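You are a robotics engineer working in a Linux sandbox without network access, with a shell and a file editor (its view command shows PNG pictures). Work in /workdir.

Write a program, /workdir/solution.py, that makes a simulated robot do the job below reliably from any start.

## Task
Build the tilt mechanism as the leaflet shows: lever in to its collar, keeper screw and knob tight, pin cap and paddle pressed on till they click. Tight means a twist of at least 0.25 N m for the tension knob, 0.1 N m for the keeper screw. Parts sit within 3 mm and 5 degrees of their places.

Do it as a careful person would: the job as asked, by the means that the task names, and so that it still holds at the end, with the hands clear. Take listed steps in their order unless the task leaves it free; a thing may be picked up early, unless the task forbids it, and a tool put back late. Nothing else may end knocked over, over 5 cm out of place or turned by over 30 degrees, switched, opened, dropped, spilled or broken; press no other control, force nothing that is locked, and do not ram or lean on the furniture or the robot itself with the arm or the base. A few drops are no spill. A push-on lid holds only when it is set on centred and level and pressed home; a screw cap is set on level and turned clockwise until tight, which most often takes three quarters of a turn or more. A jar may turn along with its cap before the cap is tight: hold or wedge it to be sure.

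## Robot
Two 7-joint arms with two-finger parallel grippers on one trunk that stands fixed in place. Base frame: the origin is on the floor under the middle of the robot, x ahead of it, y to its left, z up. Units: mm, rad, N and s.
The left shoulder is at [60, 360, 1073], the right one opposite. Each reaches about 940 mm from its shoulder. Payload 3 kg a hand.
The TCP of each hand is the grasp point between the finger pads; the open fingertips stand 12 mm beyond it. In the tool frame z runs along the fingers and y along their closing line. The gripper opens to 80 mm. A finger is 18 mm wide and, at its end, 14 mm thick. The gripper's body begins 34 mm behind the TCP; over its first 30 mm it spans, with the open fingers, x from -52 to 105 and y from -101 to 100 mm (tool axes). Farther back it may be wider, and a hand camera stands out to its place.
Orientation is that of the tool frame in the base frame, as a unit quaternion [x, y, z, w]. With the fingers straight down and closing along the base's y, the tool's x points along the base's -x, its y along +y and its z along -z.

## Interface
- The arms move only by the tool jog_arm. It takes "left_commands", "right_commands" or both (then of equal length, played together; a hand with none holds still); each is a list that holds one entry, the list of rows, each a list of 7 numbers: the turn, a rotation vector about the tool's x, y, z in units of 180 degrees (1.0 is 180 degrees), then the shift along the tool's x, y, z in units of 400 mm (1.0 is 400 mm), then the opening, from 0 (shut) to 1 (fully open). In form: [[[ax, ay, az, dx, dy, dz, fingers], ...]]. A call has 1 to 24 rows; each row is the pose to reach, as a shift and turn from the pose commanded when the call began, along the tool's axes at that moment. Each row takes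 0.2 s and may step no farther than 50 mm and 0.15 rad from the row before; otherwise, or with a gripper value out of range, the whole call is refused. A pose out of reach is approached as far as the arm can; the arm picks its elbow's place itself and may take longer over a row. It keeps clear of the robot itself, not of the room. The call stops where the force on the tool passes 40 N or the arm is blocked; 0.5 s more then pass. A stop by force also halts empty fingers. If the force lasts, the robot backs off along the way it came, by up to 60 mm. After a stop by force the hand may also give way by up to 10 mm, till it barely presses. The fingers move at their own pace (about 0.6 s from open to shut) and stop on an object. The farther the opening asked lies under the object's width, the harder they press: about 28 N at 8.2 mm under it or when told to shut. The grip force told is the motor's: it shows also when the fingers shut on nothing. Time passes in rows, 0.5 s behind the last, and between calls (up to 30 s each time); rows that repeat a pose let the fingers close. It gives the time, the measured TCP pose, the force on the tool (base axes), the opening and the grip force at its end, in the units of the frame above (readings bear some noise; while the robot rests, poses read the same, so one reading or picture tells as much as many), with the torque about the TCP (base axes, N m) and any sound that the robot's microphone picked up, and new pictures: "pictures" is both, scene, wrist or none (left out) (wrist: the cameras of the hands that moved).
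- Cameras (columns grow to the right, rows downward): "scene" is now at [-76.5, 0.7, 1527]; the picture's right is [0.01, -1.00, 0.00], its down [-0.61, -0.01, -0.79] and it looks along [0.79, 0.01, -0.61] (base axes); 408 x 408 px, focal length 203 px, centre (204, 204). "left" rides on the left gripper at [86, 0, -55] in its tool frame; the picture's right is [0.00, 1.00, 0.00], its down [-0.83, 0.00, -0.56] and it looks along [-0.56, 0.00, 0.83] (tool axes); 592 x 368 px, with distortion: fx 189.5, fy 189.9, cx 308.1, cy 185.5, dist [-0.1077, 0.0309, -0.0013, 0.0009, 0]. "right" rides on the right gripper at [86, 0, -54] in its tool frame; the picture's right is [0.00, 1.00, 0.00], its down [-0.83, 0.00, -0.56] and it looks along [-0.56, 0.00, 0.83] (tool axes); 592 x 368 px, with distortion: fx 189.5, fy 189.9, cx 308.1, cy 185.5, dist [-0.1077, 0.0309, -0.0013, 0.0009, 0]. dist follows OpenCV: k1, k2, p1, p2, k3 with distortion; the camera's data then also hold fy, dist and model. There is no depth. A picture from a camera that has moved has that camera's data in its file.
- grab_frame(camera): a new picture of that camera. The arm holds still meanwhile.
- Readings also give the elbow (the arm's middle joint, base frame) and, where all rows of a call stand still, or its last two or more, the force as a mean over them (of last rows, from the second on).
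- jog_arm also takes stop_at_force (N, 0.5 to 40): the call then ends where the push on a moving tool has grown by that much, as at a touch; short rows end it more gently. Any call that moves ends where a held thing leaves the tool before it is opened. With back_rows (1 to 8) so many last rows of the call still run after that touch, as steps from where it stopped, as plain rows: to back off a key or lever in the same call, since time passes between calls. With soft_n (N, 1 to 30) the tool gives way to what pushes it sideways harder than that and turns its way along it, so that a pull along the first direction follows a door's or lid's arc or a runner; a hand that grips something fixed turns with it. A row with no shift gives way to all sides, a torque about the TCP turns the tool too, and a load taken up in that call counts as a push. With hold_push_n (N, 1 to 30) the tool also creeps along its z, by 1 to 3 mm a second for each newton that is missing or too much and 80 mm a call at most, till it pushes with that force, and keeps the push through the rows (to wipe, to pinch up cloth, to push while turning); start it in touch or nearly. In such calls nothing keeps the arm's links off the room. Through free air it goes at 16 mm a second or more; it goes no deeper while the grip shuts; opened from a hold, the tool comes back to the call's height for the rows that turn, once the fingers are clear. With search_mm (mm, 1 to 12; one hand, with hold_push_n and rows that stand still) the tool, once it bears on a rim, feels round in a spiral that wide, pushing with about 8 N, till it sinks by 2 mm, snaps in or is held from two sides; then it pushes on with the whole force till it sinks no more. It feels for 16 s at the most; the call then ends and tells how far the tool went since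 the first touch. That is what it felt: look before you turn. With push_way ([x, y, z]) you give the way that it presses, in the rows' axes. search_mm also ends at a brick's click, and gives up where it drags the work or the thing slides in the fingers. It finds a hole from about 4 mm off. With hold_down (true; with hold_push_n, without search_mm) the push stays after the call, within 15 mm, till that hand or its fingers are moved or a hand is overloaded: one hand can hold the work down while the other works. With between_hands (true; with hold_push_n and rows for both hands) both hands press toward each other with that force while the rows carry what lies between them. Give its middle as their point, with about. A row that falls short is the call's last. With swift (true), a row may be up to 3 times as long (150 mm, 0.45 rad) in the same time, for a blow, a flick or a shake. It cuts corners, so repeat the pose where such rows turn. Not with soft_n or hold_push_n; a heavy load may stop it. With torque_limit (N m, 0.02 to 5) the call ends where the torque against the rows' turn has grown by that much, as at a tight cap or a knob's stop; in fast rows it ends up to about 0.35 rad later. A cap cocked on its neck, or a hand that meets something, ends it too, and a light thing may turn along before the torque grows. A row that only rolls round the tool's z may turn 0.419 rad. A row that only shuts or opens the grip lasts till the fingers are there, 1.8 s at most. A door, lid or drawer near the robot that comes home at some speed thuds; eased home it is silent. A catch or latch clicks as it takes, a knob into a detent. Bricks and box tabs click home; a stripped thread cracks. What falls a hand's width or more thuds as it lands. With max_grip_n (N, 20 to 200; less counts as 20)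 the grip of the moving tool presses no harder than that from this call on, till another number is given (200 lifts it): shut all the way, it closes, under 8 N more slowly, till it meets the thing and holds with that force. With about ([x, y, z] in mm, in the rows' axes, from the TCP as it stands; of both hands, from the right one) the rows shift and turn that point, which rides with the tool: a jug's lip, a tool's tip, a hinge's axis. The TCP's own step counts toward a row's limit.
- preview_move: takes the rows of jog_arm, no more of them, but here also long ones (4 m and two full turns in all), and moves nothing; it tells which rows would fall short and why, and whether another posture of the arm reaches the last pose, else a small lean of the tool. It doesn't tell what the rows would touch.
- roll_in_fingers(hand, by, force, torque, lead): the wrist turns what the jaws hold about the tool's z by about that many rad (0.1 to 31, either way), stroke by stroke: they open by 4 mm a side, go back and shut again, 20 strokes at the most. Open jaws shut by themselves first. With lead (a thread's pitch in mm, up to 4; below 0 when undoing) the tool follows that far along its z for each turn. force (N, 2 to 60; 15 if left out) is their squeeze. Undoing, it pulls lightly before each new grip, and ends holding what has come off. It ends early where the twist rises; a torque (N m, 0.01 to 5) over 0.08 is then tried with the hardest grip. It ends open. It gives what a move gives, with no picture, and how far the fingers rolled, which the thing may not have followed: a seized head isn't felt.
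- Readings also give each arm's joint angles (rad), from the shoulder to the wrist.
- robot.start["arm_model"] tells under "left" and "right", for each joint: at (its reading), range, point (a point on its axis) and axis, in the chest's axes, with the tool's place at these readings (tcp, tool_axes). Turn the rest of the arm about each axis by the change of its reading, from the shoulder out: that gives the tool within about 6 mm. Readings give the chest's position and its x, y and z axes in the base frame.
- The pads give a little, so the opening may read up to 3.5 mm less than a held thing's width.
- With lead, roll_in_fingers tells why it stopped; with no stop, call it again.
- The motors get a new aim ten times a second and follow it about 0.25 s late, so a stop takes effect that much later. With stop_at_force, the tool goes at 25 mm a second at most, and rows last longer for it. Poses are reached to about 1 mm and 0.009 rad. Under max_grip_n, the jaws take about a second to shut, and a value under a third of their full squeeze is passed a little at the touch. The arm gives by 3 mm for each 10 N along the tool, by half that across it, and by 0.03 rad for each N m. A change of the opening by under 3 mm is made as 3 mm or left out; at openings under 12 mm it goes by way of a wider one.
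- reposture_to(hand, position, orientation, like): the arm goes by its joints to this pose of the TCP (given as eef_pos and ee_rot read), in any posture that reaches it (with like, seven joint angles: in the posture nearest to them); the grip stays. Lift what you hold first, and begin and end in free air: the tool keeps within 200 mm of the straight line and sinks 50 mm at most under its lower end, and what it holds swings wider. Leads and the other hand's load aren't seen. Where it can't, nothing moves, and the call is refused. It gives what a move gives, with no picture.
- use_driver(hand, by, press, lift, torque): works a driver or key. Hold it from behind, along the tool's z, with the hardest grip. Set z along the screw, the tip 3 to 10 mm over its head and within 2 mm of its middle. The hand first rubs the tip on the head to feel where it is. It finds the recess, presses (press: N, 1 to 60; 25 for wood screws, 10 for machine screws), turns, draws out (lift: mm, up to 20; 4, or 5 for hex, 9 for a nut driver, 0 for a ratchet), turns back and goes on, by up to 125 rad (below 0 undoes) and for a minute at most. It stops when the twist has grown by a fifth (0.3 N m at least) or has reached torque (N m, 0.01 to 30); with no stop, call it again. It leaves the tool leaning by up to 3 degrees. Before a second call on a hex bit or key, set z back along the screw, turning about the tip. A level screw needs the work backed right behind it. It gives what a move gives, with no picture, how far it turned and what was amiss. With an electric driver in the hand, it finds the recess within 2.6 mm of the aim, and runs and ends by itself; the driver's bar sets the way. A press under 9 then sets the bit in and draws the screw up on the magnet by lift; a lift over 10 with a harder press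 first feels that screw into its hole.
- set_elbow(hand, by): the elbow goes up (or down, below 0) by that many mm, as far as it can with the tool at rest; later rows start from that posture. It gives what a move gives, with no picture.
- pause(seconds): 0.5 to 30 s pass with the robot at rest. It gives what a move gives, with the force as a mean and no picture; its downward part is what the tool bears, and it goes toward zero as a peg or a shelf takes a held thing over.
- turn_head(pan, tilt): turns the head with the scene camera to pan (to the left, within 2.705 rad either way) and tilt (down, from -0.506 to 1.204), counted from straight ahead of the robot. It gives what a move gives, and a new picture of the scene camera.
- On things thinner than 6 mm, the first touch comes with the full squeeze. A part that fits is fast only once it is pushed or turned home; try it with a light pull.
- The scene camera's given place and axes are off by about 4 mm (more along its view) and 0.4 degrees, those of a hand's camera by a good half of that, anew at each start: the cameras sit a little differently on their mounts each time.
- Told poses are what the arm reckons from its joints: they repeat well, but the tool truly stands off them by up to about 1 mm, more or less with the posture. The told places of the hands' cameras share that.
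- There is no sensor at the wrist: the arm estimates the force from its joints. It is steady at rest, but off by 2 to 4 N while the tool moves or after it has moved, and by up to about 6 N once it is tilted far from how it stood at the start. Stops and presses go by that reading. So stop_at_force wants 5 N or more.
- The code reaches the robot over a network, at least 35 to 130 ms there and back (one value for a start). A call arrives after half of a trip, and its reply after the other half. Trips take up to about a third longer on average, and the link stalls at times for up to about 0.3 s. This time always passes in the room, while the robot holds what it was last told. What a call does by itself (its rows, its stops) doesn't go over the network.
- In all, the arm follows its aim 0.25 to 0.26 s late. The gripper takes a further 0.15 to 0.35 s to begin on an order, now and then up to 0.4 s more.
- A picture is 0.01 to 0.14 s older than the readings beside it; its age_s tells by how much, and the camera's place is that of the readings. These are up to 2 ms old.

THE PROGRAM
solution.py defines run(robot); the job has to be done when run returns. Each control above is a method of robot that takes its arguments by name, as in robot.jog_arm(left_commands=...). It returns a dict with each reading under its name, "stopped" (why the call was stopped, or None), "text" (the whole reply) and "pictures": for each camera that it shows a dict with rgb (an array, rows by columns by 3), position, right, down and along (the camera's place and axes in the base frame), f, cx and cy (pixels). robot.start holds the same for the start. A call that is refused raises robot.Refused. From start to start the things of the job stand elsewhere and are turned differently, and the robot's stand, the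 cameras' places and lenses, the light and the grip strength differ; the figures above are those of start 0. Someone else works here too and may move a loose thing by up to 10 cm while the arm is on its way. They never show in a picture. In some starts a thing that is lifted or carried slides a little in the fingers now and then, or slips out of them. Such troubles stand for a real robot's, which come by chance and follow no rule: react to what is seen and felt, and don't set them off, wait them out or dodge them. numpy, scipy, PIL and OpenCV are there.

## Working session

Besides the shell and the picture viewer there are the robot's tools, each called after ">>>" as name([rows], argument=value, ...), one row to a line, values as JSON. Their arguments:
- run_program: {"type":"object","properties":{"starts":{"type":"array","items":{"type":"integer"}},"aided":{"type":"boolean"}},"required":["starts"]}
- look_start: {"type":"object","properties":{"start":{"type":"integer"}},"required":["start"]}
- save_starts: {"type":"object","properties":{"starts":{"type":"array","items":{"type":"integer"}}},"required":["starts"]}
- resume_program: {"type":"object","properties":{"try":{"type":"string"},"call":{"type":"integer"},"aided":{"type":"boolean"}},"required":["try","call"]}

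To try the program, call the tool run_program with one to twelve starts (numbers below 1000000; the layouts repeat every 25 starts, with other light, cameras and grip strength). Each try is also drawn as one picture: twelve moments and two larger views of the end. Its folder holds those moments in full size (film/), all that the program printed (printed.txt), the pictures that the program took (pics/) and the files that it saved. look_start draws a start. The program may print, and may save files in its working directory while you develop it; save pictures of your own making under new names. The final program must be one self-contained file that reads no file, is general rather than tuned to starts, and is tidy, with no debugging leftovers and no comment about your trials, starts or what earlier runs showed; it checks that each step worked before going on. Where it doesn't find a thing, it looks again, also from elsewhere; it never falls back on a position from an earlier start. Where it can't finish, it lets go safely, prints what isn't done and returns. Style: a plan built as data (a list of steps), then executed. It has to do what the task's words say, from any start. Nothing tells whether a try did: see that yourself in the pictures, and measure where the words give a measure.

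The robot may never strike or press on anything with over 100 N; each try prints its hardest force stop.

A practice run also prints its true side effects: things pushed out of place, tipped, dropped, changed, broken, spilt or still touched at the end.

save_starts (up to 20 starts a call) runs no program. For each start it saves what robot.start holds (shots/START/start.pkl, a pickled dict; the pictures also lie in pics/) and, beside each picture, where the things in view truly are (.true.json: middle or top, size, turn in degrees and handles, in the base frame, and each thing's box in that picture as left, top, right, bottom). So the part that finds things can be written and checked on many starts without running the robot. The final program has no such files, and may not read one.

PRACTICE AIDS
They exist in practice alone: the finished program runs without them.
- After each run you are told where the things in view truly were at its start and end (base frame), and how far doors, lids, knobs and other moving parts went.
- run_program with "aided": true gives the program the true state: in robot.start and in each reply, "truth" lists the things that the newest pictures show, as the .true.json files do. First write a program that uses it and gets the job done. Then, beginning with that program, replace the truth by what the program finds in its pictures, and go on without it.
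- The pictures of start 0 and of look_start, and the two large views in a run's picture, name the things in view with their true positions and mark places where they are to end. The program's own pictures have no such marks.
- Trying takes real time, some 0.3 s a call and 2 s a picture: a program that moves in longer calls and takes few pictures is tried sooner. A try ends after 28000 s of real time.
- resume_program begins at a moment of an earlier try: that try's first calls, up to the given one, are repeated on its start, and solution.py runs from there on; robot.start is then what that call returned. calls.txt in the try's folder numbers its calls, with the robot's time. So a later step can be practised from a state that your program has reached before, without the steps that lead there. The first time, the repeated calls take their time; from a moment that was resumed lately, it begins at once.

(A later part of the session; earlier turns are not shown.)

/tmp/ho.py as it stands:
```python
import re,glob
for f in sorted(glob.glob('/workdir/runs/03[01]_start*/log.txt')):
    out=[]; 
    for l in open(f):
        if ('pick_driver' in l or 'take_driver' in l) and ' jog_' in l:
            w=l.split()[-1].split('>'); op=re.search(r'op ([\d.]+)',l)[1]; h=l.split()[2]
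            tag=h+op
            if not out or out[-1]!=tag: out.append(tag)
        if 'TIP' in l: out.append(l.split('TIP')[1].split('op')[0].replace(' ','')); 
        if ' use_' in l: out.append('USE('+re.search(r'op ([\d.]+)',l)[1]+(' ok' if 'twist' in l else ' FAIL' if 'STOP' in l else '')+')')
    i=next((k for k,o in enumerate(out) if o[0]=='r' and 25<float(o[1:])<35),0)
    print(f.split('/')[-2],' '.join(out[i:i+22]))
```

>>> run_program(starts=[12,13,14,15,16,17,18,19,2,4,5,8], aided=true)

```text
start 12: the program ran to its end; ended at 432 s after 214 calls; force stops 0; side effects: none; picture: runs/032_start12/film.png
truly, at the start (base frame, mm): mechanism plate middle [790.0, 90.0, 790.0], turned -90.0 degrees; rubber stop middle [642.0, 159.0, 756.0], turned -94.0 degrees; rocker housing middle [695.0, 250.0, 787.0], turned -90.0 degrees; pivot pin middle [626.0, 371.0, 763.0], turned -180.0 degrees; tension spring middle [863.0, 263.0, 769.0], turned -93.0 degrees; spring sleeve middle [569.0, 282.0, 764.0], turned 70.0 degrees; spring washer middle [755.0, 375.0, 758.0], turned -90.0 degrees; height lever middle [621.0, -140.0, 763.0], turned -180.0 degrees; lever keeper middle [686.0, -331.0, 769.0], turned -91.0 degrees; short gas lift middle [682.0, -190.0, 777.0], turned 0.0 degrees; pin cap middle [824.0, -334.0, 757.0], turned 60.0 degrees; tension knob middle [722.0, 468.0, 770.0], turned 31.0 degrees; keeper screw middle [581.0, -353.0, 744.0], turned -121.0 degrees; height paddle middle [763.0, -199.0, 757.0], turned 94.0 degrees; cross screwdriver middle [835.0, -200.0, 764.0], turned -90.0 degrees
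truly, at the end (base frame, mm): mechanism plate middle [690.0, 105.0, 790.0], turned -100.0 degrees; rocker housing middle [705.0, 103.0, 808.0], turned -100.0 degrees; pivot pin middle [626.0, 371.0, 763.0], turned -180.0 degrees; tension spring middle [863.0, 263.0, 769.0], turned -93.0 degrees; spring sleeve middle [569.0, 282.0, 764.0], turned 70.0 degrees; spring washer middle [755.0, 375.0, 758.0], turned -90.0 degrees; height lever middle [621.0, -140.0, 763.0], turned -180.0 degrees; lever keeper middle [686.0, -331.0, 769.0], turned -91.0 degrees; short gas lift middle [682.0, -190.0, 777.0], turned 0.0 degrees; pin cap middle [824.0, -334.0, 757.0], turned 60.0 degrees; tension knob middle [722.0, 468.0, 770.0], turned 31.0 degrees; height paddle middle [763.0, -199.0, 757.0], turned 87.0 degrees
3   trouble: the left hand did not get hold of the stop
3   trouble: the left hand did not get hold of the stop
5   trouble: the pin is no longer where it was
5   trouble: the pin is no longer where it was
5   trouble: the pin is no longer where it was
5   trouble: the pin is no longer where it was
5   trouble: the pin is no longer where it was
18 Not done: push the pivot pin through; press the pin cap on; set the spring over the stud; set the sleeve over the spring; lay the washer on the spring; screw the tension knob on tight; push the lever in to its collar; set the keeper over the lever; set the keeper screw in its hole; tighten the keeper screw; put the screwdriver back; press the paddle on; stand the gas lift in the socket; take the hands away

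start 13: the program ran to its end; ended at 1452 s after 613 calls; force stops 1, the hardest at 46 N; side effects: tilt driver on the floor; picture: runs/032_start13/film.png
truly, at the start (base frame, mm): mechanism plate middle [791.0, 23.0, 790.0], turned 5.0 degrees; rubber stop middle [814.0, 234.0, 756.0], turned 87.0 degrees; rocker housing middle [695.0, 200.0, 787.0], turned -90.0 degrees; pivot pin middle [625.0, 321.0, 763.0], turned -180.0 degrees; tension spring middle [868.0, 296.0, 769.0], turned -79.0 degrees; spring sleeve middle [663.0, 459.0, 765.0], turned 72.0 degrees; spring washer middle [755.0, 325.0, 758.0], turned -90.0 degrees; height lever middle [622.0, -190.0, 763.0], turned -180.0 degrees; lever keeper middle [811.0, -399.0, 769.0], turned 127.0 degrees; short gas lift middle [683.0, -240.0, 777.0], turned 0.0 degrees; pin cap middle [781.0, -349.0, 757.0], turned 105.0 degrees; tension knob middle [813.0, 407.0, 770.0], turned 107.0 degrees; keeper screw middle [691.0, -414.0, 753.0], turned -118.0 degrees; height paddle middle [764.0, -249.0, 757.0], turned 95.0 degrees; cross screwdriver middle [836.0, -249.0, 764.0], turned -90.0 degrees; mechanism parts board middle [761.0, 0.0, 757.0], turned -90.0 degrees
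truly, at the end (base frame, mm): mechanism plate middle [689.0, 55.0, 790.0], turned -99.0 degrees; rocker housing middle [703.0, 52.0, 808.0], turned -99.0 degrees; pivot pin middle [695.0, 55.0, 791.0], turned 171.0 degrees; tension spring middle [753.0, 45.0, 794.0], turned -125.0 degrees; spring sleeve middle [753.0, 44.0, 792.0], turned -145.0 degrees; spring washer middle [753.0, 44.0, 816.0], turned -131.0 degrees; height lever middle [632.0, -6.0, 799.0], turned 167.0 degrees; lever keeper middle [624.0, 19.0, 808.0], turned -99.0 degrees; short gas lift middle [682.0, -240.0, 777.0], turned 0.0 degrees; pin cap middle [688.0, 12.0, 791.0], turned -9.0 degrees; tension knob middle [753.0, 44.0, 840.0], turned 1.0 degrees; keeper screw middle [608.0, 22.0, 810.0], turned -139.0 degrees; height paddle middle [764.0, -249.0, 757.0], turned 101.0 degrees
14   trouble: the screwdriver did not stay in the right hand
14   trouble: the keeper screw is not down and tight (the bit has found no recess)
14   trouble: the right hand has no place to look from
14   trouble: the right hand has no place to look from
14   trouble: the right hand has no place to look from
15   trouble: the left hand did not get through: stopped in row 8 (left hand): the force on the tool passed its limit at 46 N (the readings are from after the stop); the commanded pose is now the measured one
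15   trouble: the screwdriver is not to be found
18 Not done: tighten the keeper screw; put the screwdriver back; press the paddle on; stand the gas lift in the socket; take the hands away

start 14: the program ran to its end; ended at 331 s after 174 calls; force stops 0; side effects: none; picture: runs/032_start14/film.png
truly, at the start (base frame, mm): mechanism plate middle [790.0, 40.0, 790.0], turned -90.0 degrees; rubber stop middle [760.0, 224.0, 756.0], turned -109.0 degrees; rocker housing middle [638.0, 183.0, 787.0], turned 90.0 degrees; pivot pin middle [626.0, 321.0, 763.0], turned -180.0 degrees; tension spring middle [862.0, 287.0, 769.0], turned 7.0 degrees; spring sleeve middle [634.0, 462.0, 765.0], turned 56.0 degrees; spring washer middle [755.0, 325.0, 758.0], turned -90.0 degrees; height lever middle [621.0, -190.0, 763.0], turned -180.0 degrees; lever keeper middle [727.0, -377.0, 769.0], turned -127.0 degrees; short gas lift middle [682.0, -240.0, 777.0], turned 0.0 degrees; pin cap middle [784.0, -340.0, 757.0], turned 12.0 degrees; tension knob middle [711.0, 412.0, 770.0], turned 2.0 degrees; keeper screw middle [683.0, -435.0, 753.0], turned -55.0 degrees; height paddle middle [763.0, -249.0, 757.0], turned 93.0 degrees; cross screwdriver middle [835.0, -250.0, 764.0], turned -90.0 degrees; mechanism parts board middle [760.0, 0.0, 757.0], turned -90.0 degrees
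truly, at the end (base frame, mm): mechanism plate middle [691.0, 54.0, 790.0], turned -100.0 degrees; rocker housing middle [705.0, 51.0, 808.0], turned -100.0 degrees; pivot pin middle [626.0, 321.0, 763.0], turned -180.0 degrees; tension spring middle [862.0, 287.0, 769.0], turned 6.0 degrees; spring sleeve middle [634.0, 462.0, 765.0], turned 56.0 degrees; spring washer middle [755.0, 325.0, 758.0], turned -90.0 degrees; height lever middle [621.0, -190.0, 763.0], turned 180.0 degrees; lever keeper middle [727.0, -377.0, 769.0], turned -127.0 degrees; short gas lift middle [682.0, -240.0, 777.0], turned 0.0 degrees; pin cap middle [784.0, -340.0, 757.0], turned 12.0 degrees; tension knob middle [711.0, 412.0, 770.0], turned 2.0 degrees; height paddle middle [763.0, -249.0, 757.0], turned 87.0 degrees
5   trouble: the pin is no longer where it was
5   trouble: the pin is no longer where it was
5   trouble: the pin is no longer where it was
5   trouble: the pin is no longer where it was
5   trouble: the pin is no longer where it was
18 Not done: push the pivot pin through; press the pin cap on; set the spring over the stud; set the sleeve over the spring; lay the washer on the spring; screw the tension knob on tight; push the lever in to its collar; set the keeper over the lever; set the keeper screw in its hole; tighten the keeper screw; put the screwdriver back; press the paddle on; stand the gas lift in the socket; take the hands away

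start 15: the program ran to its end; ended at 1107 s after 526 calls; force stops 0; side effects: none; picture: runs/032_start15/film.png
truly, at the start (base frame, mm): mechanism plate middle [793.0, 48.0, 790.0], turned -91.0 degrees; rubber stop middle [813.0, 368.0, 756.0], turned 93.0 degrees; rocker housing middle [838.0, 200.0, 787.0], turned -80.0 degrees; pivot pin middle [633.0, 331.0, 763.0], turned 179.0 degrees; tension spring middle [869.0, 378.0, 769.0], turned -151.0 degrees; spring sleeve middle [659.0, 457.0, 767.0], turned -101.0 degrees; spring washer middle [762.0, 333.0, 758.0], turned -91.0 degrees; height lever middle [620.0, -180.0, 763.0], turned 179.0 degrees; lever keeper middle [756.0, -138.0, 769.0], turned 88.0 degrees; short gas lift middle [680.0, -231.0, 777.0], turned -1.0 degrees; pin cap middle [689.0, -382.0, 757.0], turned -110.0 degrees; tension knob middle [741.0, 410.0, 770.0], turned 55.0 degrees; keeper screw middle [563.0, -258.0, 744.0], turned 164.0 degrees; height paddle middle [761.0, -241.0, 757.0], turned 95.0 degrees; cross screwdriver middle [833.0, -243.0, 764.0], turned -91.0 degrees; mechanism parts board middle [762.0, 8.0, 757.0], turned -91.0 degrees
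truly, at the end (base frame, mm): mechanism plate middle [694.0, 65.0, 790.0], turned -101.0 degrees; rocker housing middle [708.0, 62.0, 808.0], turned -101.0 degrees; pivot pin middle [700.0, 65.0, 791.0], turned -11.0 degrees; tension spring middle [757.0, 52.0, 794.0], turned 109.0 degrees; spring sleeve middle [758.0, 53.0, 792.0], turned 68.0 degrees; spring washer middle [757.0, 53.0, 816.0], turned -71.0 degrees; height lever middle [620.0, -178.0, 763.0], turned -1.0 degrees; lever keeper middle [757.0, -138.0, 769.0], turned 88.0 degrees; short gas lift middle [680.0, -230.0, 777.0], turned -1.0 degrees; pin cap middle [692.0, 22.0, 791.0], turned 169.0 degrees; tension knob middle [758.0, 53.0, 840.0], turned -60.0 degrees; keeper screw middle [563.0, -258.0, 744.0], turned 164.0 degrees; height paddle middle [762.0, -241.0, 757.0], turned 86.0 degrees
11   trouble: the lever does not go in
11   trouble: the lever does not go in
11   trouble: the lever is no longer where it was
11   trouble: the lever does not go in
11   trouble: the lever does not go in
18 Not done: push the lever in to its collar; set the keeper over the lever; set the keeper screw in its hole; tighten the keeper screw; put the screwdriver back; press the paddle on; stand the gas lift in the socket; take the hands away

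start 16: the program ran to its end; ended at 1410 s after 538 calls; force stops 0; side effects: none; picture: runs/032_start16/film.png
truly, at the start (base frame, mm): mechanism plate middle [792.0, 48.0, 790.0], turned -91.0 degrees; rubber stop middle [796.0, 278.0, 756.0], turned -77.0 degrees; rocker housing middle [700.0, 210.0, 787.0], turned -91.0 degrees; pivot pin middle [633.0, 333.0, 763.0], turned 179.0 degrees; tension spring middle [863.0, 299.0, 769.0], turned 111.0 degrees; spring sleeve middle [724.0, 438.0, 767.0], turned 91.0 degrees; spring washer middle [763.0, 334.0, 758.0], turned -91.0 degrees; height lever middle [618.0, -178.0, 763.0], turned 179.0 degrees; lever keeper middle [766.0, -125.0, 769.0], turned 106.0 degrees; short gas lift middle [679.0, -229.0, 777.0], turned -1.0 degrees; pin cap middle [708.0, -91.0, 757.0], turned -70.0 degrees; tension knob middle [852.0, 410.0, 770.0], turned 117.0 degrees; keeper screw middle [572.0, -185.0, 744.0], turned 171.0 degrees; height paddle middle [759.0, -240.0, 757.0], turned 93.0 degrees; mechanism parts board middle [761.0, 9.0, 757.0], turned -91.0 degrees; cross screwdriver middle [831.0, -242.0, 764.0], turned -91.0 degrees
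truly, at the end (base frame, mm): mechanism plate middle [693.0, 65.0, 790.0], turned -101.0 degrees; rocker housing middle [707.0, 62.0, 808.0], turned -101.0 degrees; pivot pin middle [699.0, 66.0, 791.0], turned 169.0 degrees; tension spring middle [757.0, 53.0, 794.0], turned 40.0 degrees; spring sleeve middle [757.0, 52.0, 793.0], turned -100.0 degrees; spring washer middle [756.0, 52.0, 816.0], turned -116.0 degrees; height lever middle [635.0, 7.0, 799.0], turned 165.0 degrees; lever keeper middle [627.0, 32.0, 808.0], turned -103.0 degrees; short gas lift middle [673.0, 69.0, 921.0], turned -34.0 degrees; pin cap middle [691.0, 23.0, 791.0], turned -11.0 degrees; tension knob middle [757.0, 53.0, 840.0], turned -5.0 degrees; keeper screw middle [611.0, 36.0, 804.0], turned -125.0 degrees; height paddle middle [611.0, -118.0, 797.0], turned 157.0 degrees
18 The tilt mechanism is built.

start 17: the program ran to its end; ended at 1351 s after 552 calls; force stops 0; side effects: none; picture: runs/032_start17/film.png
truly, at the start (base frame, mm): mechanism plate middle [711.0, 31.0, 790.0], turned 81.0 degrees; rubber stop middle [680.0, 279.0, 756.0], turned -88.0 degrees; rocker housing middle [700.0, 190.0, 787.0], turned -91.0 degrees; pivot pin middle [633.0, 312.0, 763.0], turned 179.0 degrees; tension spring middle [820.0, 248.0, 769.0], turned 27.0 degrees; spring sleeve middle [601.0, 448.0, 764.0], turned -129.0 degrees; spring washer middle [762.0, 314.0, 758.0], turned -91.0 degrees; height lever middle [619.0, -198.0, 763.0], turned 179.0 degrees; lever keeper middle [658.0, -377.0, 769.0], turned -98.0 degrees; short gas lift middle [680.0, -249.0, 777.0], turned 0.0 degrees; pin cap middle [859.0, -126.0, 757.0], turned 99.0 degrees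; tension knob middle [732.0, 397.0, 770.0], turned -53.0 degrees; keeper screw middle [575.0, -184.0, 748.0], turned 165.0 degrees; height paddle middle [761.0, -260.0, 757.0], turned 87.0 degrees; cross screwdriver middle [833.0, -262.0, 764.0], turned -91.0 degrees; mechanism parts board middle [762.0, -11.0, 757.0], turned -91.0 degrees
truly, at the end (base frame, mm): mechanism plate middle [693.0, 44.0, 790.0], turned -101.0 degrees; rocker housing middle [708.0, 42.0, 808.0], turned -101.0 degrees; pivot pin middle [700.0, 44.0, 791.0], turned 169.0 degrees; tension spring middle [758.0, 32.0, 794.0], turned 89.0 degrees; spring sleeve middle [759.0, 32.0, 793.0], turned 8.0 degrees; spring washer middle [757.0, 32.0, 816.0], turned -70.0 degrees; height lever middle [636.0, -15.0, 799.0], turned 165.0 degrees; lever keeper middle [627.0, 10.0, 808.0], turned -101.0 degrees; short gas lift middle [674.0, 48.0, 921.0], turned -20.0 degrees; pin cap middle [691.0, 1.0, 791.0], turned -11.0 degrees; tension knob middle [757.0, 32.0, 840.0], turned -119.0 degrees; keeper screw middle [611.0, 14.0, 804.0], turned 171.0 degrees; height paddle middle [612.0, -140.0, 797.0], turned -7.0 degrees
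18 The tilt mechanism is built.

start 18: the program ran to its end; ended at 1968 s after 887 calls; force stops 0; side effects: tilt driver on the floor; picture: runs/032_start18/film.png
truly, at the start (base frame, mm): mechanism plate middle [790.0, 40.0, 790.0], turned -90.0 degrees; rubber stop middle [798.0, 346.0, 756.0], turned -2.0 degrees; rocker housing middle [714.0, 198.0, 787.0], turned 91.0 degrees; pivot pin middle [626.0, 321.0, 763.0], turned -180.0 degrees; tension spring middle [699.0, 295.0, 769.0], turned 49.0 degrees; spring sleeve middle [570.0, 280.0, 764.0], turned -9.0 degrees; spring washer middle [755.0, 325.0, 758.0], turned -90.0 degrees; height lever middle [621.0, -190.0, 763.0], turned -180.0 degrees; lever keeper middle [811.0, -400.0, 769.0], turned 136.0 degrees; short gas lift middle [682.0, -240.0, 777.0], turned 0.0 degrees; pin cap middle [740.0, -113.0, 757.0], turned -9.0 degrees; tension knob middle [697.0, 467.0, 765.0], turned -50.0 degrees; keeper screw middle [679.0, -419.0, 753.0], turned 118.0 degrees; height paddle middle [763.0, -249.0, 757.0], turned 94.0 degrees; cross screwdriver middle [835.0, -250.0, 764.0], turned -90.0 degrees; mechanism parts board middle [760.0, 0.0, 757.0], turned -90.0 degrees
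truly, at the end (base frame, mm): mechanism plate middle [690.0, 55.0, 790.0], turned -99.0 degrees; rocker housing middle [704.0, 52.0, 808.0], turned -99.0 degrees; pivot pin middle [697.0, 56.0, 791.0], turned 171.0 degrees; tension spring middle [754.0, 44.0, 794.0], turned -4.0 degrees; spring sleeve middle [753.0, 43.0, 792.0], turned 158.0 degrees; spring washer middle [754.0, 44.0, 816.0], turned -114.0 degrees; height lever middle [633.0, -6.0, 799.0], turned 167.0 degrees; lever keeper middle [625.0, 20.0, 808.0], turned -99.0 degrees; short gas lift middle [681.0, -240.0, 777.0], turned 0.0 degrees; pin cap middle [689.0, 12.0, 791.0], turned 171.0 degrees; tension knob middle [754.0, 44.0, 840.0], turned 26.0 degrees; keeper screw middle [609.0, 22.0, 810.0], turned -33.0 degrees; height paddle middle [763.0, -249.0, 757.0], turned 101.0 degrees
1   trouble: the left hand did not get through: stopped in row 3 (left hand): the force on the tool changed by as much as was asked; the commanded pose now lies on the row's line, as far along as the tool got
3   trouble: the stop is no longer where it was
12   trouble: the right hand did not get through: stopped in row 1 (right hand): the held thing left the tool; the commanded pose is now the measured one
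12   trouble: the keeper does not go in
13   trouble: the right hand did not get through: out of reach
14   trouble: the keeper screw is not down and tight (the bit has found no recess)
14   trouble: there is no room to place the screwdriver
14   trouble: the left hand did not get through: stopped in row 9 (left hand): the held thing left the tool; the commanded pose is now the measured one
14   trouble: the screwdriver is not to be found
14   trouble: the screwdriver is not to be found
15   trouble: the screwdriver is not to be found
15   trouble: the screwdriver is not to be found
18 Not done: tighten the keeper screw; put the screwdriver back; press the paddle on; stand the gas lift in the socket; take the hands away

start 19: the program ran to its end; ended at 1609 s after 643 calls; force stops 0; side effects: none; picture: runs/032_start19/film.png
truly, at the start (base frame, mm): mechanism plate middle [790.0, 140.0, 790.0], turned -90.0 degrees; rubber stop middle [664.0, 470.0, 756.0], turned -90.0 degrees; rocker housing middle [695.0, 300.0, 787.0], turned -90.0 degrees; pivot pin middle [626.0, 421.0, 763.0], turned -180.0 degrees; tension spring middle [841.0, 361.0, 769.0], turned -8.0 degrees; spring sleeve middle [701.0, 560.0, 765.0], turned 137.0 degrees; spring washer middle [755.0, 425.0, 758.0], turned -90.0 degrees; height lever middle [621.0, -90.0, 763.0], turned -180.0 degrees; lever keeper middle [779.0, -214.0, 769.0], turned 77.0 degrees; short gas lift middle [682.0, -140.0, 777.0], turned 0.0 degrees; pin cap middle [795.0, -282.0, 757.0], turned 83.0 degrees; tension knob middle [784.0, 514.0, 770.0], turned -113.0 degrees; height paddle middle [763.0, -149.0, 757.0], turned 94.0 degrees; cross screwdriver middle [835.0, -150.0, 764.0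], turned -90.0 degrees
truly, at the end (base frame, mm): mechanism plate middle [690.0, 155.0, 790.0], turned -100.0 degrees; rocker housing middle [705.0, 153.0, 808.0], turned -100.0 degrees; tension spring middle [754.0, 143.0, 794.0], turned -130.0 degrees; spring sleeve middle [754.0, 143.0, 792.0], turned -55.0 degrees; spring washer middle [754.0, 144.0, 816.0], turned -130.0 degrees; height lever middle [634.0, 95.0, 799.0], turned 166.0 degrees; lever keeper middle [625.0, 120.0, 808.0], turned -101.0 degrees; short gas lift middle [670.0, 159.0, 921.0], turned -10.0 degrees; pin cap middle [689.0, 112.0, 791.0], turned -10.0 degrees; tension knob middle [754.0, 144.0, 840.0], turned -162.0 degrees; keeper screw middle [609.0, 123.0, 804.0], turned 147.0 degrees; height paddle middle [612.0, -30.0, 797.0], turned 120.0 degrees
13   trouble: the screw does not go in
13   trouble: the screw does not go in
18 The tilt mechanism is built.

start 2: the program ran to its end; ended at 1360 s after 515 calls; force stops 0; side effects: none; picture: runs/032_start2/film.png
truly, at the start (base frame, mm): mechanism plate middle [798.0, 141.0, 790.0], turned -89.0 degrees; rubber stop middle [837.0, 315.0, 756.0], turned -48.0 degrees; rocker housing middle [701.0, 299.0, 787.0], turned -89.0 degrees; pivot pin middle [630.0, 419.0, 763.0], turned -179.0 degrees; tension spring middle [845.0, 413.0, 769.0], turned -106.0 degrees; spring sleeve middle [703.0, 543.0, 767.0], turned -46.0 degrees; spring washer middle [759.0, 425.0, 758.0], turned -89.0 degrees; height lever middle [632.0, -92.0, 763.0], turned -179.0 degrees; lever keeper middle [740.0, 9.0, 769.0], turned -149.0 degrees; short gas lift middle [694.0, -141.0, 777.0], turned 1.0 degrees; pin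 cap middle [732.0, -282.0, 757.0], turned 96.0 degrees; tension knob middle [788.0, 497.0, 770.0], turned -55.0 degrees; keeper screw middle [614.0, -334.0, 753.0], turned 26.0 degrees; height paddle middle [775.0, -149.0, 757.0], turned 95.0 degrees; mechanism parts board middle [769.0, 100.0, 757.0], turned -89.0 degrees; cross screwdriver middle [847.0, -149.0, 764.0], turned -89.0 degrees
truly, at the end (base frame, mm): mechanism plate middle [698.0, 154.0, 790.0], turned -99.0 degrees; rocker housing middle [713.0, 152.0, 808.0], turned -99.0 degrees; tension spring middle [762.0, 144.0, 794.0], turned -131.0 degrees; spring sleeve middle [763.0, 144.0, 792.0], turned 125.0 degrees; spring washer middle [762.0, 143.0, 816.0], turned -159.0 degrees; height lever middle [643.0, 93.0, 799.0], turned 167.0 degrees; lever keeper middle [634.0, 118.0, 808.0], turned -101.0 degrees; short gas lift middle [679.0, 157.0, 921.0], turned -10.0 degrees; pin cap middle [698.0, 111.0, 791.0], turned 171.0 degrees; tension knob middle [763.0, 143.0, 840.0], turned -102.0 degrees; keeper screw middle [617.0, 121.0, 804.0], turned 180.0 degrees; height paddle middle [623.0, -32.0, 797.0], turned 57.0 degrees
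18 The tilt mechanism is built.

start 4: the program ran to its end; ended at 1386 s after 574 calls; force stops 0; side effects: none; picture: runs/032_start4/film.png
truly, at the start (base frame, mm): mechanism plate middle [797.0, 143.0, 790.0], turned -89.0 degrees; rubber stop middle [677.0, 261.0, 756.0], turned -46.0 degrees; rocker housing middle [711.0, 320.0, 787.0], turned -89.0 degrees; pivot pin middle [627.0, 421.0, 763.0], turned -179.0 degrees; tension spring middle [823.0, 278.0, 769.0], turned -116.0 degrees; spring sleeve middle [801.0, 515.0, 767.0], turned -76.0 degrees; spring washer middle [756.0, 427.0, 758.0], turned -89.0 degrees; height lever middle [632.0, -90.0, 763.0], turned -179.0 degrees; lever keeper middle [713.0, -304.0, 769.0], turned -89.0 degrees; short gas lift middle [695.0, -139.0, 777.0], turned 1.0 degrees; pin cap middle [815.0, -296.0, 757.0], turned 156.0 degrees; tension knob middle [601.0, 508.0, 770.0], turned -87.0 degrees; height paddle middle [776.0, -146.0, 757.0], turned 95.0 degrees; cross screwdriver middle [848.0, -146.0, 764.0], turned -89.0 degrees
truly, at the end (base frame, mm): mechanism plate middle [697.0, 156.0, 790.0], turned -99.0 degrees; rocker housing middle [711.0, 154.0, 808.0], turned -99.0 degrees; tension spring middle [761.0, 145.0, 794.0], turned -46.0 degrees; spring sleeve middle [761.0, 145.0, 792.0], turned 64.0 degrees; spring washer middle [761.0, 146.0, 816.0], turned -120.0 degrees; height lever middle [641.0, 95.0, 799.0], turned 168.0 degrees; lever keeper middle [633.0, 121.0, 808.0], turned -99.0 degrees; short gas lift middle [694.0, -139.0, 777.0], turned 1.0 degrees; pin cap middle [696.0, 114.0, 791.0], turned -9.0 degrees; tension knob middle [761.0, 146.0, 840.0], turned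 17.0 degrees; keeper screw middle [616.0, 123.0, 810.0], turned -82.0 degrees; height paddle middle [776.0, -146.0, 757.0], turned 88.0 degrees
14   trouble: the keeper screw is not down and tight (the bit has found no recess)
14   trouble: there is no room to place the screwdriver
14   trouble: there is no room to place the screwdriver
14   trouble: there is no room to place the screwdriver
14   trouble: there is no room to place the screwdriver
18 Not done: tighten the keeper screw; put the screwdriver back; press the paddle on; stand the gas lift in the socket; take the hands away

start 5: the program ran to its end; ended at 1426 s after 562 calls; force stops 0; side effects: none; picture: runs/032_start5/film.png
truly, at the start (base frame, mm): mechanism plate middle [801.0, 56.0, 790.0], turned 90.0 degrees; rubber stop middle [872.0, 332.0, 756.0], turned 140.0 degrees; rocker housing middle [704.0, 193.0, 787.0], turned -91.0 degrees; pivot pin middle [636.0, 315.0, 763.0], turned 179.0 degrees; tension spring middle [890.0, 245.0, 769.0], turned -18.0 degrees; spring sleeve middle [611.0, 455.0, 764.0], turned -32.0 degrees; spring washer middle [765.0, 317.0, 758.0], turned -91.0 degrees; height lever middle [625.0, -196.0, 763.0], turned 179.0 degrees; lever keeper middle [737.0, -393.0, 769.0], turned -27.0 degrees; short gas lift middle [686.0, -247.0, 777.0], turned 0.0 degrees; pin cap middle [780.0, -404.0, 757.0], turned -160.0 degrees; tension knob middle [764.0, 434.0, 770.0], turned -114.0 degrees; keeper screw middle [617.0, -352.0, 753.0], turned 146.0 degrees; height paddle middle [767.0, -257.0, 757.0], turned 94.0 degrees; cross screwdriver middle [839.0, -259.0, 764.0], turned -91.0 degrees; mechanism parts board middle [767.0, -8.0, 757.0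], turned -91.0 degrees
truly, at the end (base frame, mm): mechanism plate middle [697.0, 46.0, 790.0], turned -100.0 degrees; rocker housing middle [712.0, 43.0, 808.0], turned -100.0 degrees; pivot pin middle [704.0, 47.0, 791.0], turned 170.0 degrees; tension spring middle [761.0, 35.0, 794.0], turned -55.0 degrees; spring sleeve middle [762.0, 35.0, 793.0], turned 108.0 degrees; spring washer middle [761.0, 34.0, 816.0], turned -86.0 degrees; height lever middle [641.0, -14.0, 799.0], turned 166.0 degrees; lever keeper middle [632.0, 12.0, 808.0], turned -101.0 degrees; short gas lift middle [677.0, 49.0, 921.0], turned -18.0 degrees; pin cap middle [696.0, 4.0, 791.0], turned -10.0 degrees; tension knob middle [761.0, 35.0, 840.0], turned -179.0 degrees; keeper screw middle [616.0, 14.0, 804.0], turned 178.0 degrees; height paddle middle [619.0, -139.0, 797.0], turned 45.0 degrees
18 The tilt mechanism is built.

start 8: the program ran to its end; ended at 326 s after 161 calls; force stops 0; side effects: none; picture: runs/032_start8/film.png
truly, at the start (base frame, mm): mechanism plate middle [822.0, 128.0, 790.0], turned -91.0 degrees; rubber stop middle [822.0, 295.0, 756.0], turned -95.0 degrees; rocker housing middle [695.0, 300.0, 787.0], turned -90.0 degrees; pivot pin middle [626.0, 421.0, 763.0], turned -180.0 degrees; tension spring middle [836.0, 383.0, 769.0], turned 147.0 degrees; spring sleeve middle [633.0, 523.0, 767.0], turned 38.0 degrees; spring washer middle [755.0, 425.0, 758.0], turned -90.0 degrees; height lever middle [621.0, -90.0, 763.0], turned -180.0 degrees; lever keeper middle [688.0, -281.0, 769.0], turned 87.0 degrees; short gas lift middle [682.0, -140.0, 777.0], turned 0.0 degrees; pin cap middle [775.0, -82.0, 757.0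], turned -156.0 degrees; tension knob middle [762.0, 538.0, 770.0], turned 33.0 degrees; height paddle middle [763.0, -149.0, 757.0], turned 96.0 degrees; cross screwdriver middle [835.0, -150.0, 764.0], turned -90.0 degrees; mechanism parts board middle [760.0, 100.0, 757.0], turned -90.0 degrees
truly, at the end (base frame, mm): mechanism plate middle [689.0, 155.0, 790.0], turned -100.0 degrees; rocker housing middle [703.0, 152.0, 808.0], turned -100.0 degrees; pivot pin middle [626.0, 421.0, 763.0], turned -180.0 degrees; tension spring middle [836.0, 383.0, 769.0], turned 147.0 degrees; spring sleeve middle [633.0, 523.0, 767.0], turned 38.0 degrees; spring washer middle [755.0, 425.0, 758.0], turned -90.0 degrees; height lever middle [621.0, -90.0, 763.0], turned -180.0 degrees; lever keeper middle [688.0, -281.0, 769.0], turned 87.0 degrees; short gas lift middle [682.0, -140.0, 777.0], turned 0.0 degrees; pin cap middle [775.0, -82.0, 757.0], turned -156.0 degrees; tension knob middle [762.0, 538.0, 770.0], turned 33.0 degrees; height paddle middle [763.0, -149.0, 757.0], turned 87.0 degrees
5   trouble: the pin is no longer where it was
5   trouble: the pin is no longer where it was
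5   trouble: the pin is no longer where it was
5   trouble: the pin is no longer where it was
5   trouble: the pin is no longer where it was
18 Not done: push the pivot pin through; press the pin cap on; set the spring over the stud; set the sleeve over the spring; lay the washer on the spring; screw the tension knob on tight; push the lever in to its collar; set the keeper over the lever; set the keeper screw in its hole; tighten the keeper screw; put the screwdriver back; press the paddle on; stand the gas lift in the socket; take the hands away
```

```bash
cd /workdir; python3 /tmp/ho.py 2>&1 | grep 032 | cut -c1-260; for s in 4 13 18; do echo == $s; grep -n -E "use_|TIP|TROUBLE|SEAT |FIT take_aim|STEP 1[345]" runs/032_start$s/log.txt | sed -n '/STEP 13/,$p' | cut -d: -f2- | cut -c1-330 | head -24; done
```

```text
== 4
 414  996.5 ==== STEP 13 set_screw screw cpu 61
 473 1138.5   SEAT screw True true-in-plate [-74.8, -45.3, 61.0] want [-75.3, -45.5, 54.3]
 475 1139.7   SEAT keeper True true-in-plate [-58.7, -44.7, 59.0] want [-59.2, -45.5, 57.8]
 475 1139.7 ==== STEP 14 drive_screw cpu 70
 503 1197.2   TIP [0.8, -0.2, 179.6] op 29.1
 510 1262.6 l use_ {hand: left, by: 60, press: 10, lift: 4, torque: 0.3} p [613.6, 122.1, 995.4] z [0.01, 0.01, -1.0] F [-0.6, -0.2, 7.1] op 29.1 q [0.5, 0.2, -0.1, 2.0, -0.0, 0.9, 0.5] STOP:the bit has found no recess ['turned: 0.0', 'stopped: the bit has found no recess'] drive_screw>work
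 512 1266.7 TROUBLE the keeper screw is not down and tight (the bit has found no recess) drive_screw
 516 1276.4   SEAT keeper True true-in-plate [-57.7, -44.6, 59.0] want [-59.2, -45.5, 57.8]
 518 1277.6   SEAT screw True true-in-plate [-74.8, -45.3, 61.0] want [-75.3, -45.5, 54.3]
 518 1277.6 ==== STEP 14 drive_screw cpu 73
 522 1285.7   TIP [5.2, -0.5, 179.7] op 29.1
 522 1285.7 TROUBLE there is no room to place the screwdriver drive_screw>approach
 525 1290.1   SEAT keeper True true-in-plate [-57.7, -44.6, 59.0] want [-59.2, -45.5, 57.8]
 527 1291.6   SEAT screw True true-in-plate [-74.8, -45.3, 61.0] want [-75.3, -45.5, 54.3]
 527 1291.6 ==== STEP 14 drive_screw cpu 74
 531 1299.8   TIP [5.5, -0.2, 179.6] op 29.1
 531 1299.8 TROUBLE there is no room to place the screwdriver drive_screw>approach
 534 1304.1   SEAT keeper True true-in-plate [-57.7, -44.6, 59.0] want [-59.2, -45.5, 57.8]
 536 1305.7   SEAT screw True true-in-plate [-74.8, -45.3, 61.0] want [-75.3, -45.5, 54.3]
 536 1305.7 ==== STEP 14 drive_screw cpu 75
 540 1313.8   TIP [5.5, -0.5, 179.6] op 29.1
 540 1313.8 TROUBLE there is no room to place the screwdriver drive_screw>approach
 543 1317.9   SEAT keeper True true-in-plate [-57.7, -44.6, 59.0] want [-59.2, -45.5, 57.8]
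 545 1319.0   SEAT screw True true-in-plate [-74.8, -45.3, 61.0] want [-75.3, -45.5, 54.3]
== 13
 385  918.7 ==== STEP 13 set_screw screw cpu 62
 435 1023.2   SEAT screw True true-in-plate [-74.8, -45.3, 61.0] want [-75.3, -45.5, 54.3]
 437 1024.8   SEAT keeper True true-in-plate [-58.6, -45.7, 59.0] want [-59.2, -45.5, 57.8]
 437 1024.8 ==== STEP 14 drive_screw cpu 70
 453 1053.2 TROUBLE the screwdriver did not stay in the right hand drive_screw>take_driver>pick_driver>pick>pick
 457 1059.9   SEAT keeper True true-in-plate [-58.6, -45.7, 59.0] want [-59.2, -45.5, 57.8]
 459 1061.5   SEAT screw True true-in-plate [-74.8, -45.3, 61.0] want [-75.3, -45.5, 54.3]
 459 1061.5 ==== STEP 14 drive_screw cpu 72
 487 1116.5   TIP [-4.0, 2.0, 183.3] op 28.8
 494 1187.2 l use_ {hand: left, by: 60, press: 10, lift: 4, torque: 0.3} p [597.6, 24.9, 1004.8] z [0.01, -0.02, -1.0] F [-0.7, -0.2, 1.6] op 19.6 q [0.3, 0.3, 0.3, 1.8, -0.1, 1.0, -0.8] STOP:the bit has found no recess ['turned: 0.0', 'stopped: the bit has found no recess'] drive_screw>work
 496 1191.4 TROUBLE the keeper screw is not down and tight (the bit has found no recess) drive_screw
 500 1201.1   SEAT keeper True true-in-plate [-58.6, -45.7, 59.0] want [-59.2, -45.5, 57.8]
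 500 1201.1 TROUBLE the right hand has no place to look from resume>check_seat>check_seat>views>view
 500 1201.1   SEAT screw True true-in-plate [-74.8, -45.3, 61.0] want [-75.3, -45.5, 54.3]
 502 1203.5   SEAT keeper True true-in-plate [-58.6, -45.7, 59.0] want [-59.2, -45.5, 57.8]
 502 1203.5 TROUBLE the right hand has no place to look from resume>check_seat>check_seat>views>view
 502 1203.5   SEAT screw True true-in-plate [-74.8, -45.3, 61.0] want [-75.3, -45.5, 54.3]
 504 1205.2   SEAT keeper True true-in-plate [-58.6, -45.7, 59.0] want [-59.2, -45.5, 57.8]
 504 1205.2 TROUBLE the right hand has no place to look from resume>check_seat>check_seat>views>view
 504 1205.2   SEAT screw True true-in-plate [-74.8, -45.3, 61.0] want [-75.3, -45.5, 54.3]
 504 1205.2 ==== STEP 15 return_driver cpu 77
 530 1270.1 TROUBLE the left hand did not get through: stopped in row 8 (left hand): the force on the tool passed its limit at 46 N (the readings are from after the stop); the commanded pose is now the measured one give_up>return_driver>pick_driver>locate>view>travel>follow
 530 1270.1 ==== STEP 15 return_driver cpu 84
 610 1444.2 TROUBLE the screwdriver is not to be found give_up>return_driver>pick_driver>locate
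== 18
 481 1090.6 ==== STEP 13 set_screw screw cpu 73
 499 1128.1 TROUBLE the right hand did not get through: out of reach set_screw>mount>bring>approach>travel>follow
 508 1151.6   SEAT keeper True true-in-plate [-57.9, -45.8, 59.0] want [-59.2, -45.5, 57.8]
 508 1151.6 ==== STEP 13 set_screw screw cpu 75
 535 1207.0   SEAT screw True true-in-plate [-74.8, -45.3, 61.0] want [-75.3, -45.5, 54.3]
 537 1208.7   SEAT keeper True true-in-plate [-58.7, -44.7, 59.0] want [-59.2, -45.5, 57.8]
 537 1208.7 ==== STEP 14 drive_screw cpu 78
 564 1263.0   TIP [-0.2, 6.0, 180.6] op 29.0
 571 1338.8 l use_ {hand: left, by: 60, press: 10, lift: 4, torque: 0.3} p [600.5, 15.9, 992.2] z [0.01, 0.02, -1.0] F [0.3, -1.3, -0.8] op 28.8 q [0.1, 0.4, 0.6, 1.8, -0.3, 1.0, -3.3] STOP:the bit has found no recess ['turned: 2.094', 'stopped: the bit has found no recess'] drive_screw>work
 573 1343.8 TROUBLE the keeper screw is not down and tight (the bit has found no recess) drive_screw
 580 1359.9   SEAT keeper True true-in-plate [-58.7, -44.7, 59.0] want [-59.2, -45.5, 57.8]
 583 1363.0   SEAT screw True true-in-plate [-74.8, -45.3, 61.0] want [-75.3, -45.5, 54.3]
 583 1363.0 ==== STEP 14 drive_screw cpu 81
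 587 1371.2   TIP [-5.0, -0.2, 180.0] op 28.8
 587 1371.2 TROUBLE there is no room to place the screwdriver drive_screw>approach
 588 1373.5 TROUBLE the left hand did not get through: stopped in row 9 (left hand): the held thing left the tool; the commanded pose is now the measured one resume>check_seat>check_seat>views>view>park>follow
 588 1373.5   SEAT keeper True true-in-plate [-58.7, -44.7, 59.0] want [-59.2, -45.5, 57.8]
 591 1376.2   SEAT keeper True true-in-plate [-58.7, -44.7, 59.0] want [-59.2, -45.5, 57.8]
 593 1377.8   SEAT screw True true-in-plate [-74.8, -45.3, 61.0] want [-75.3, -45.5, 54.3]
 593 1377.8 ==== STEP 14 drive_screw cpu 82
 666 1524.7 TROUBLE the screwdriver is not to be found drive_screw>take_driver>pick_driver>locate
 668 1529.8   SEAT keeper True true-in-plate [-58.7, -44.7, 59.0] want [-59.2, -45.5, 57.8]
 670 1531.4   SEAT screw True true-in-plate [-74.8, -45.3, 61.0] want [-75.3, -45.5, 54.3]
 670 1531.4 ==== STEP 14 drive_screw cpu 102
```

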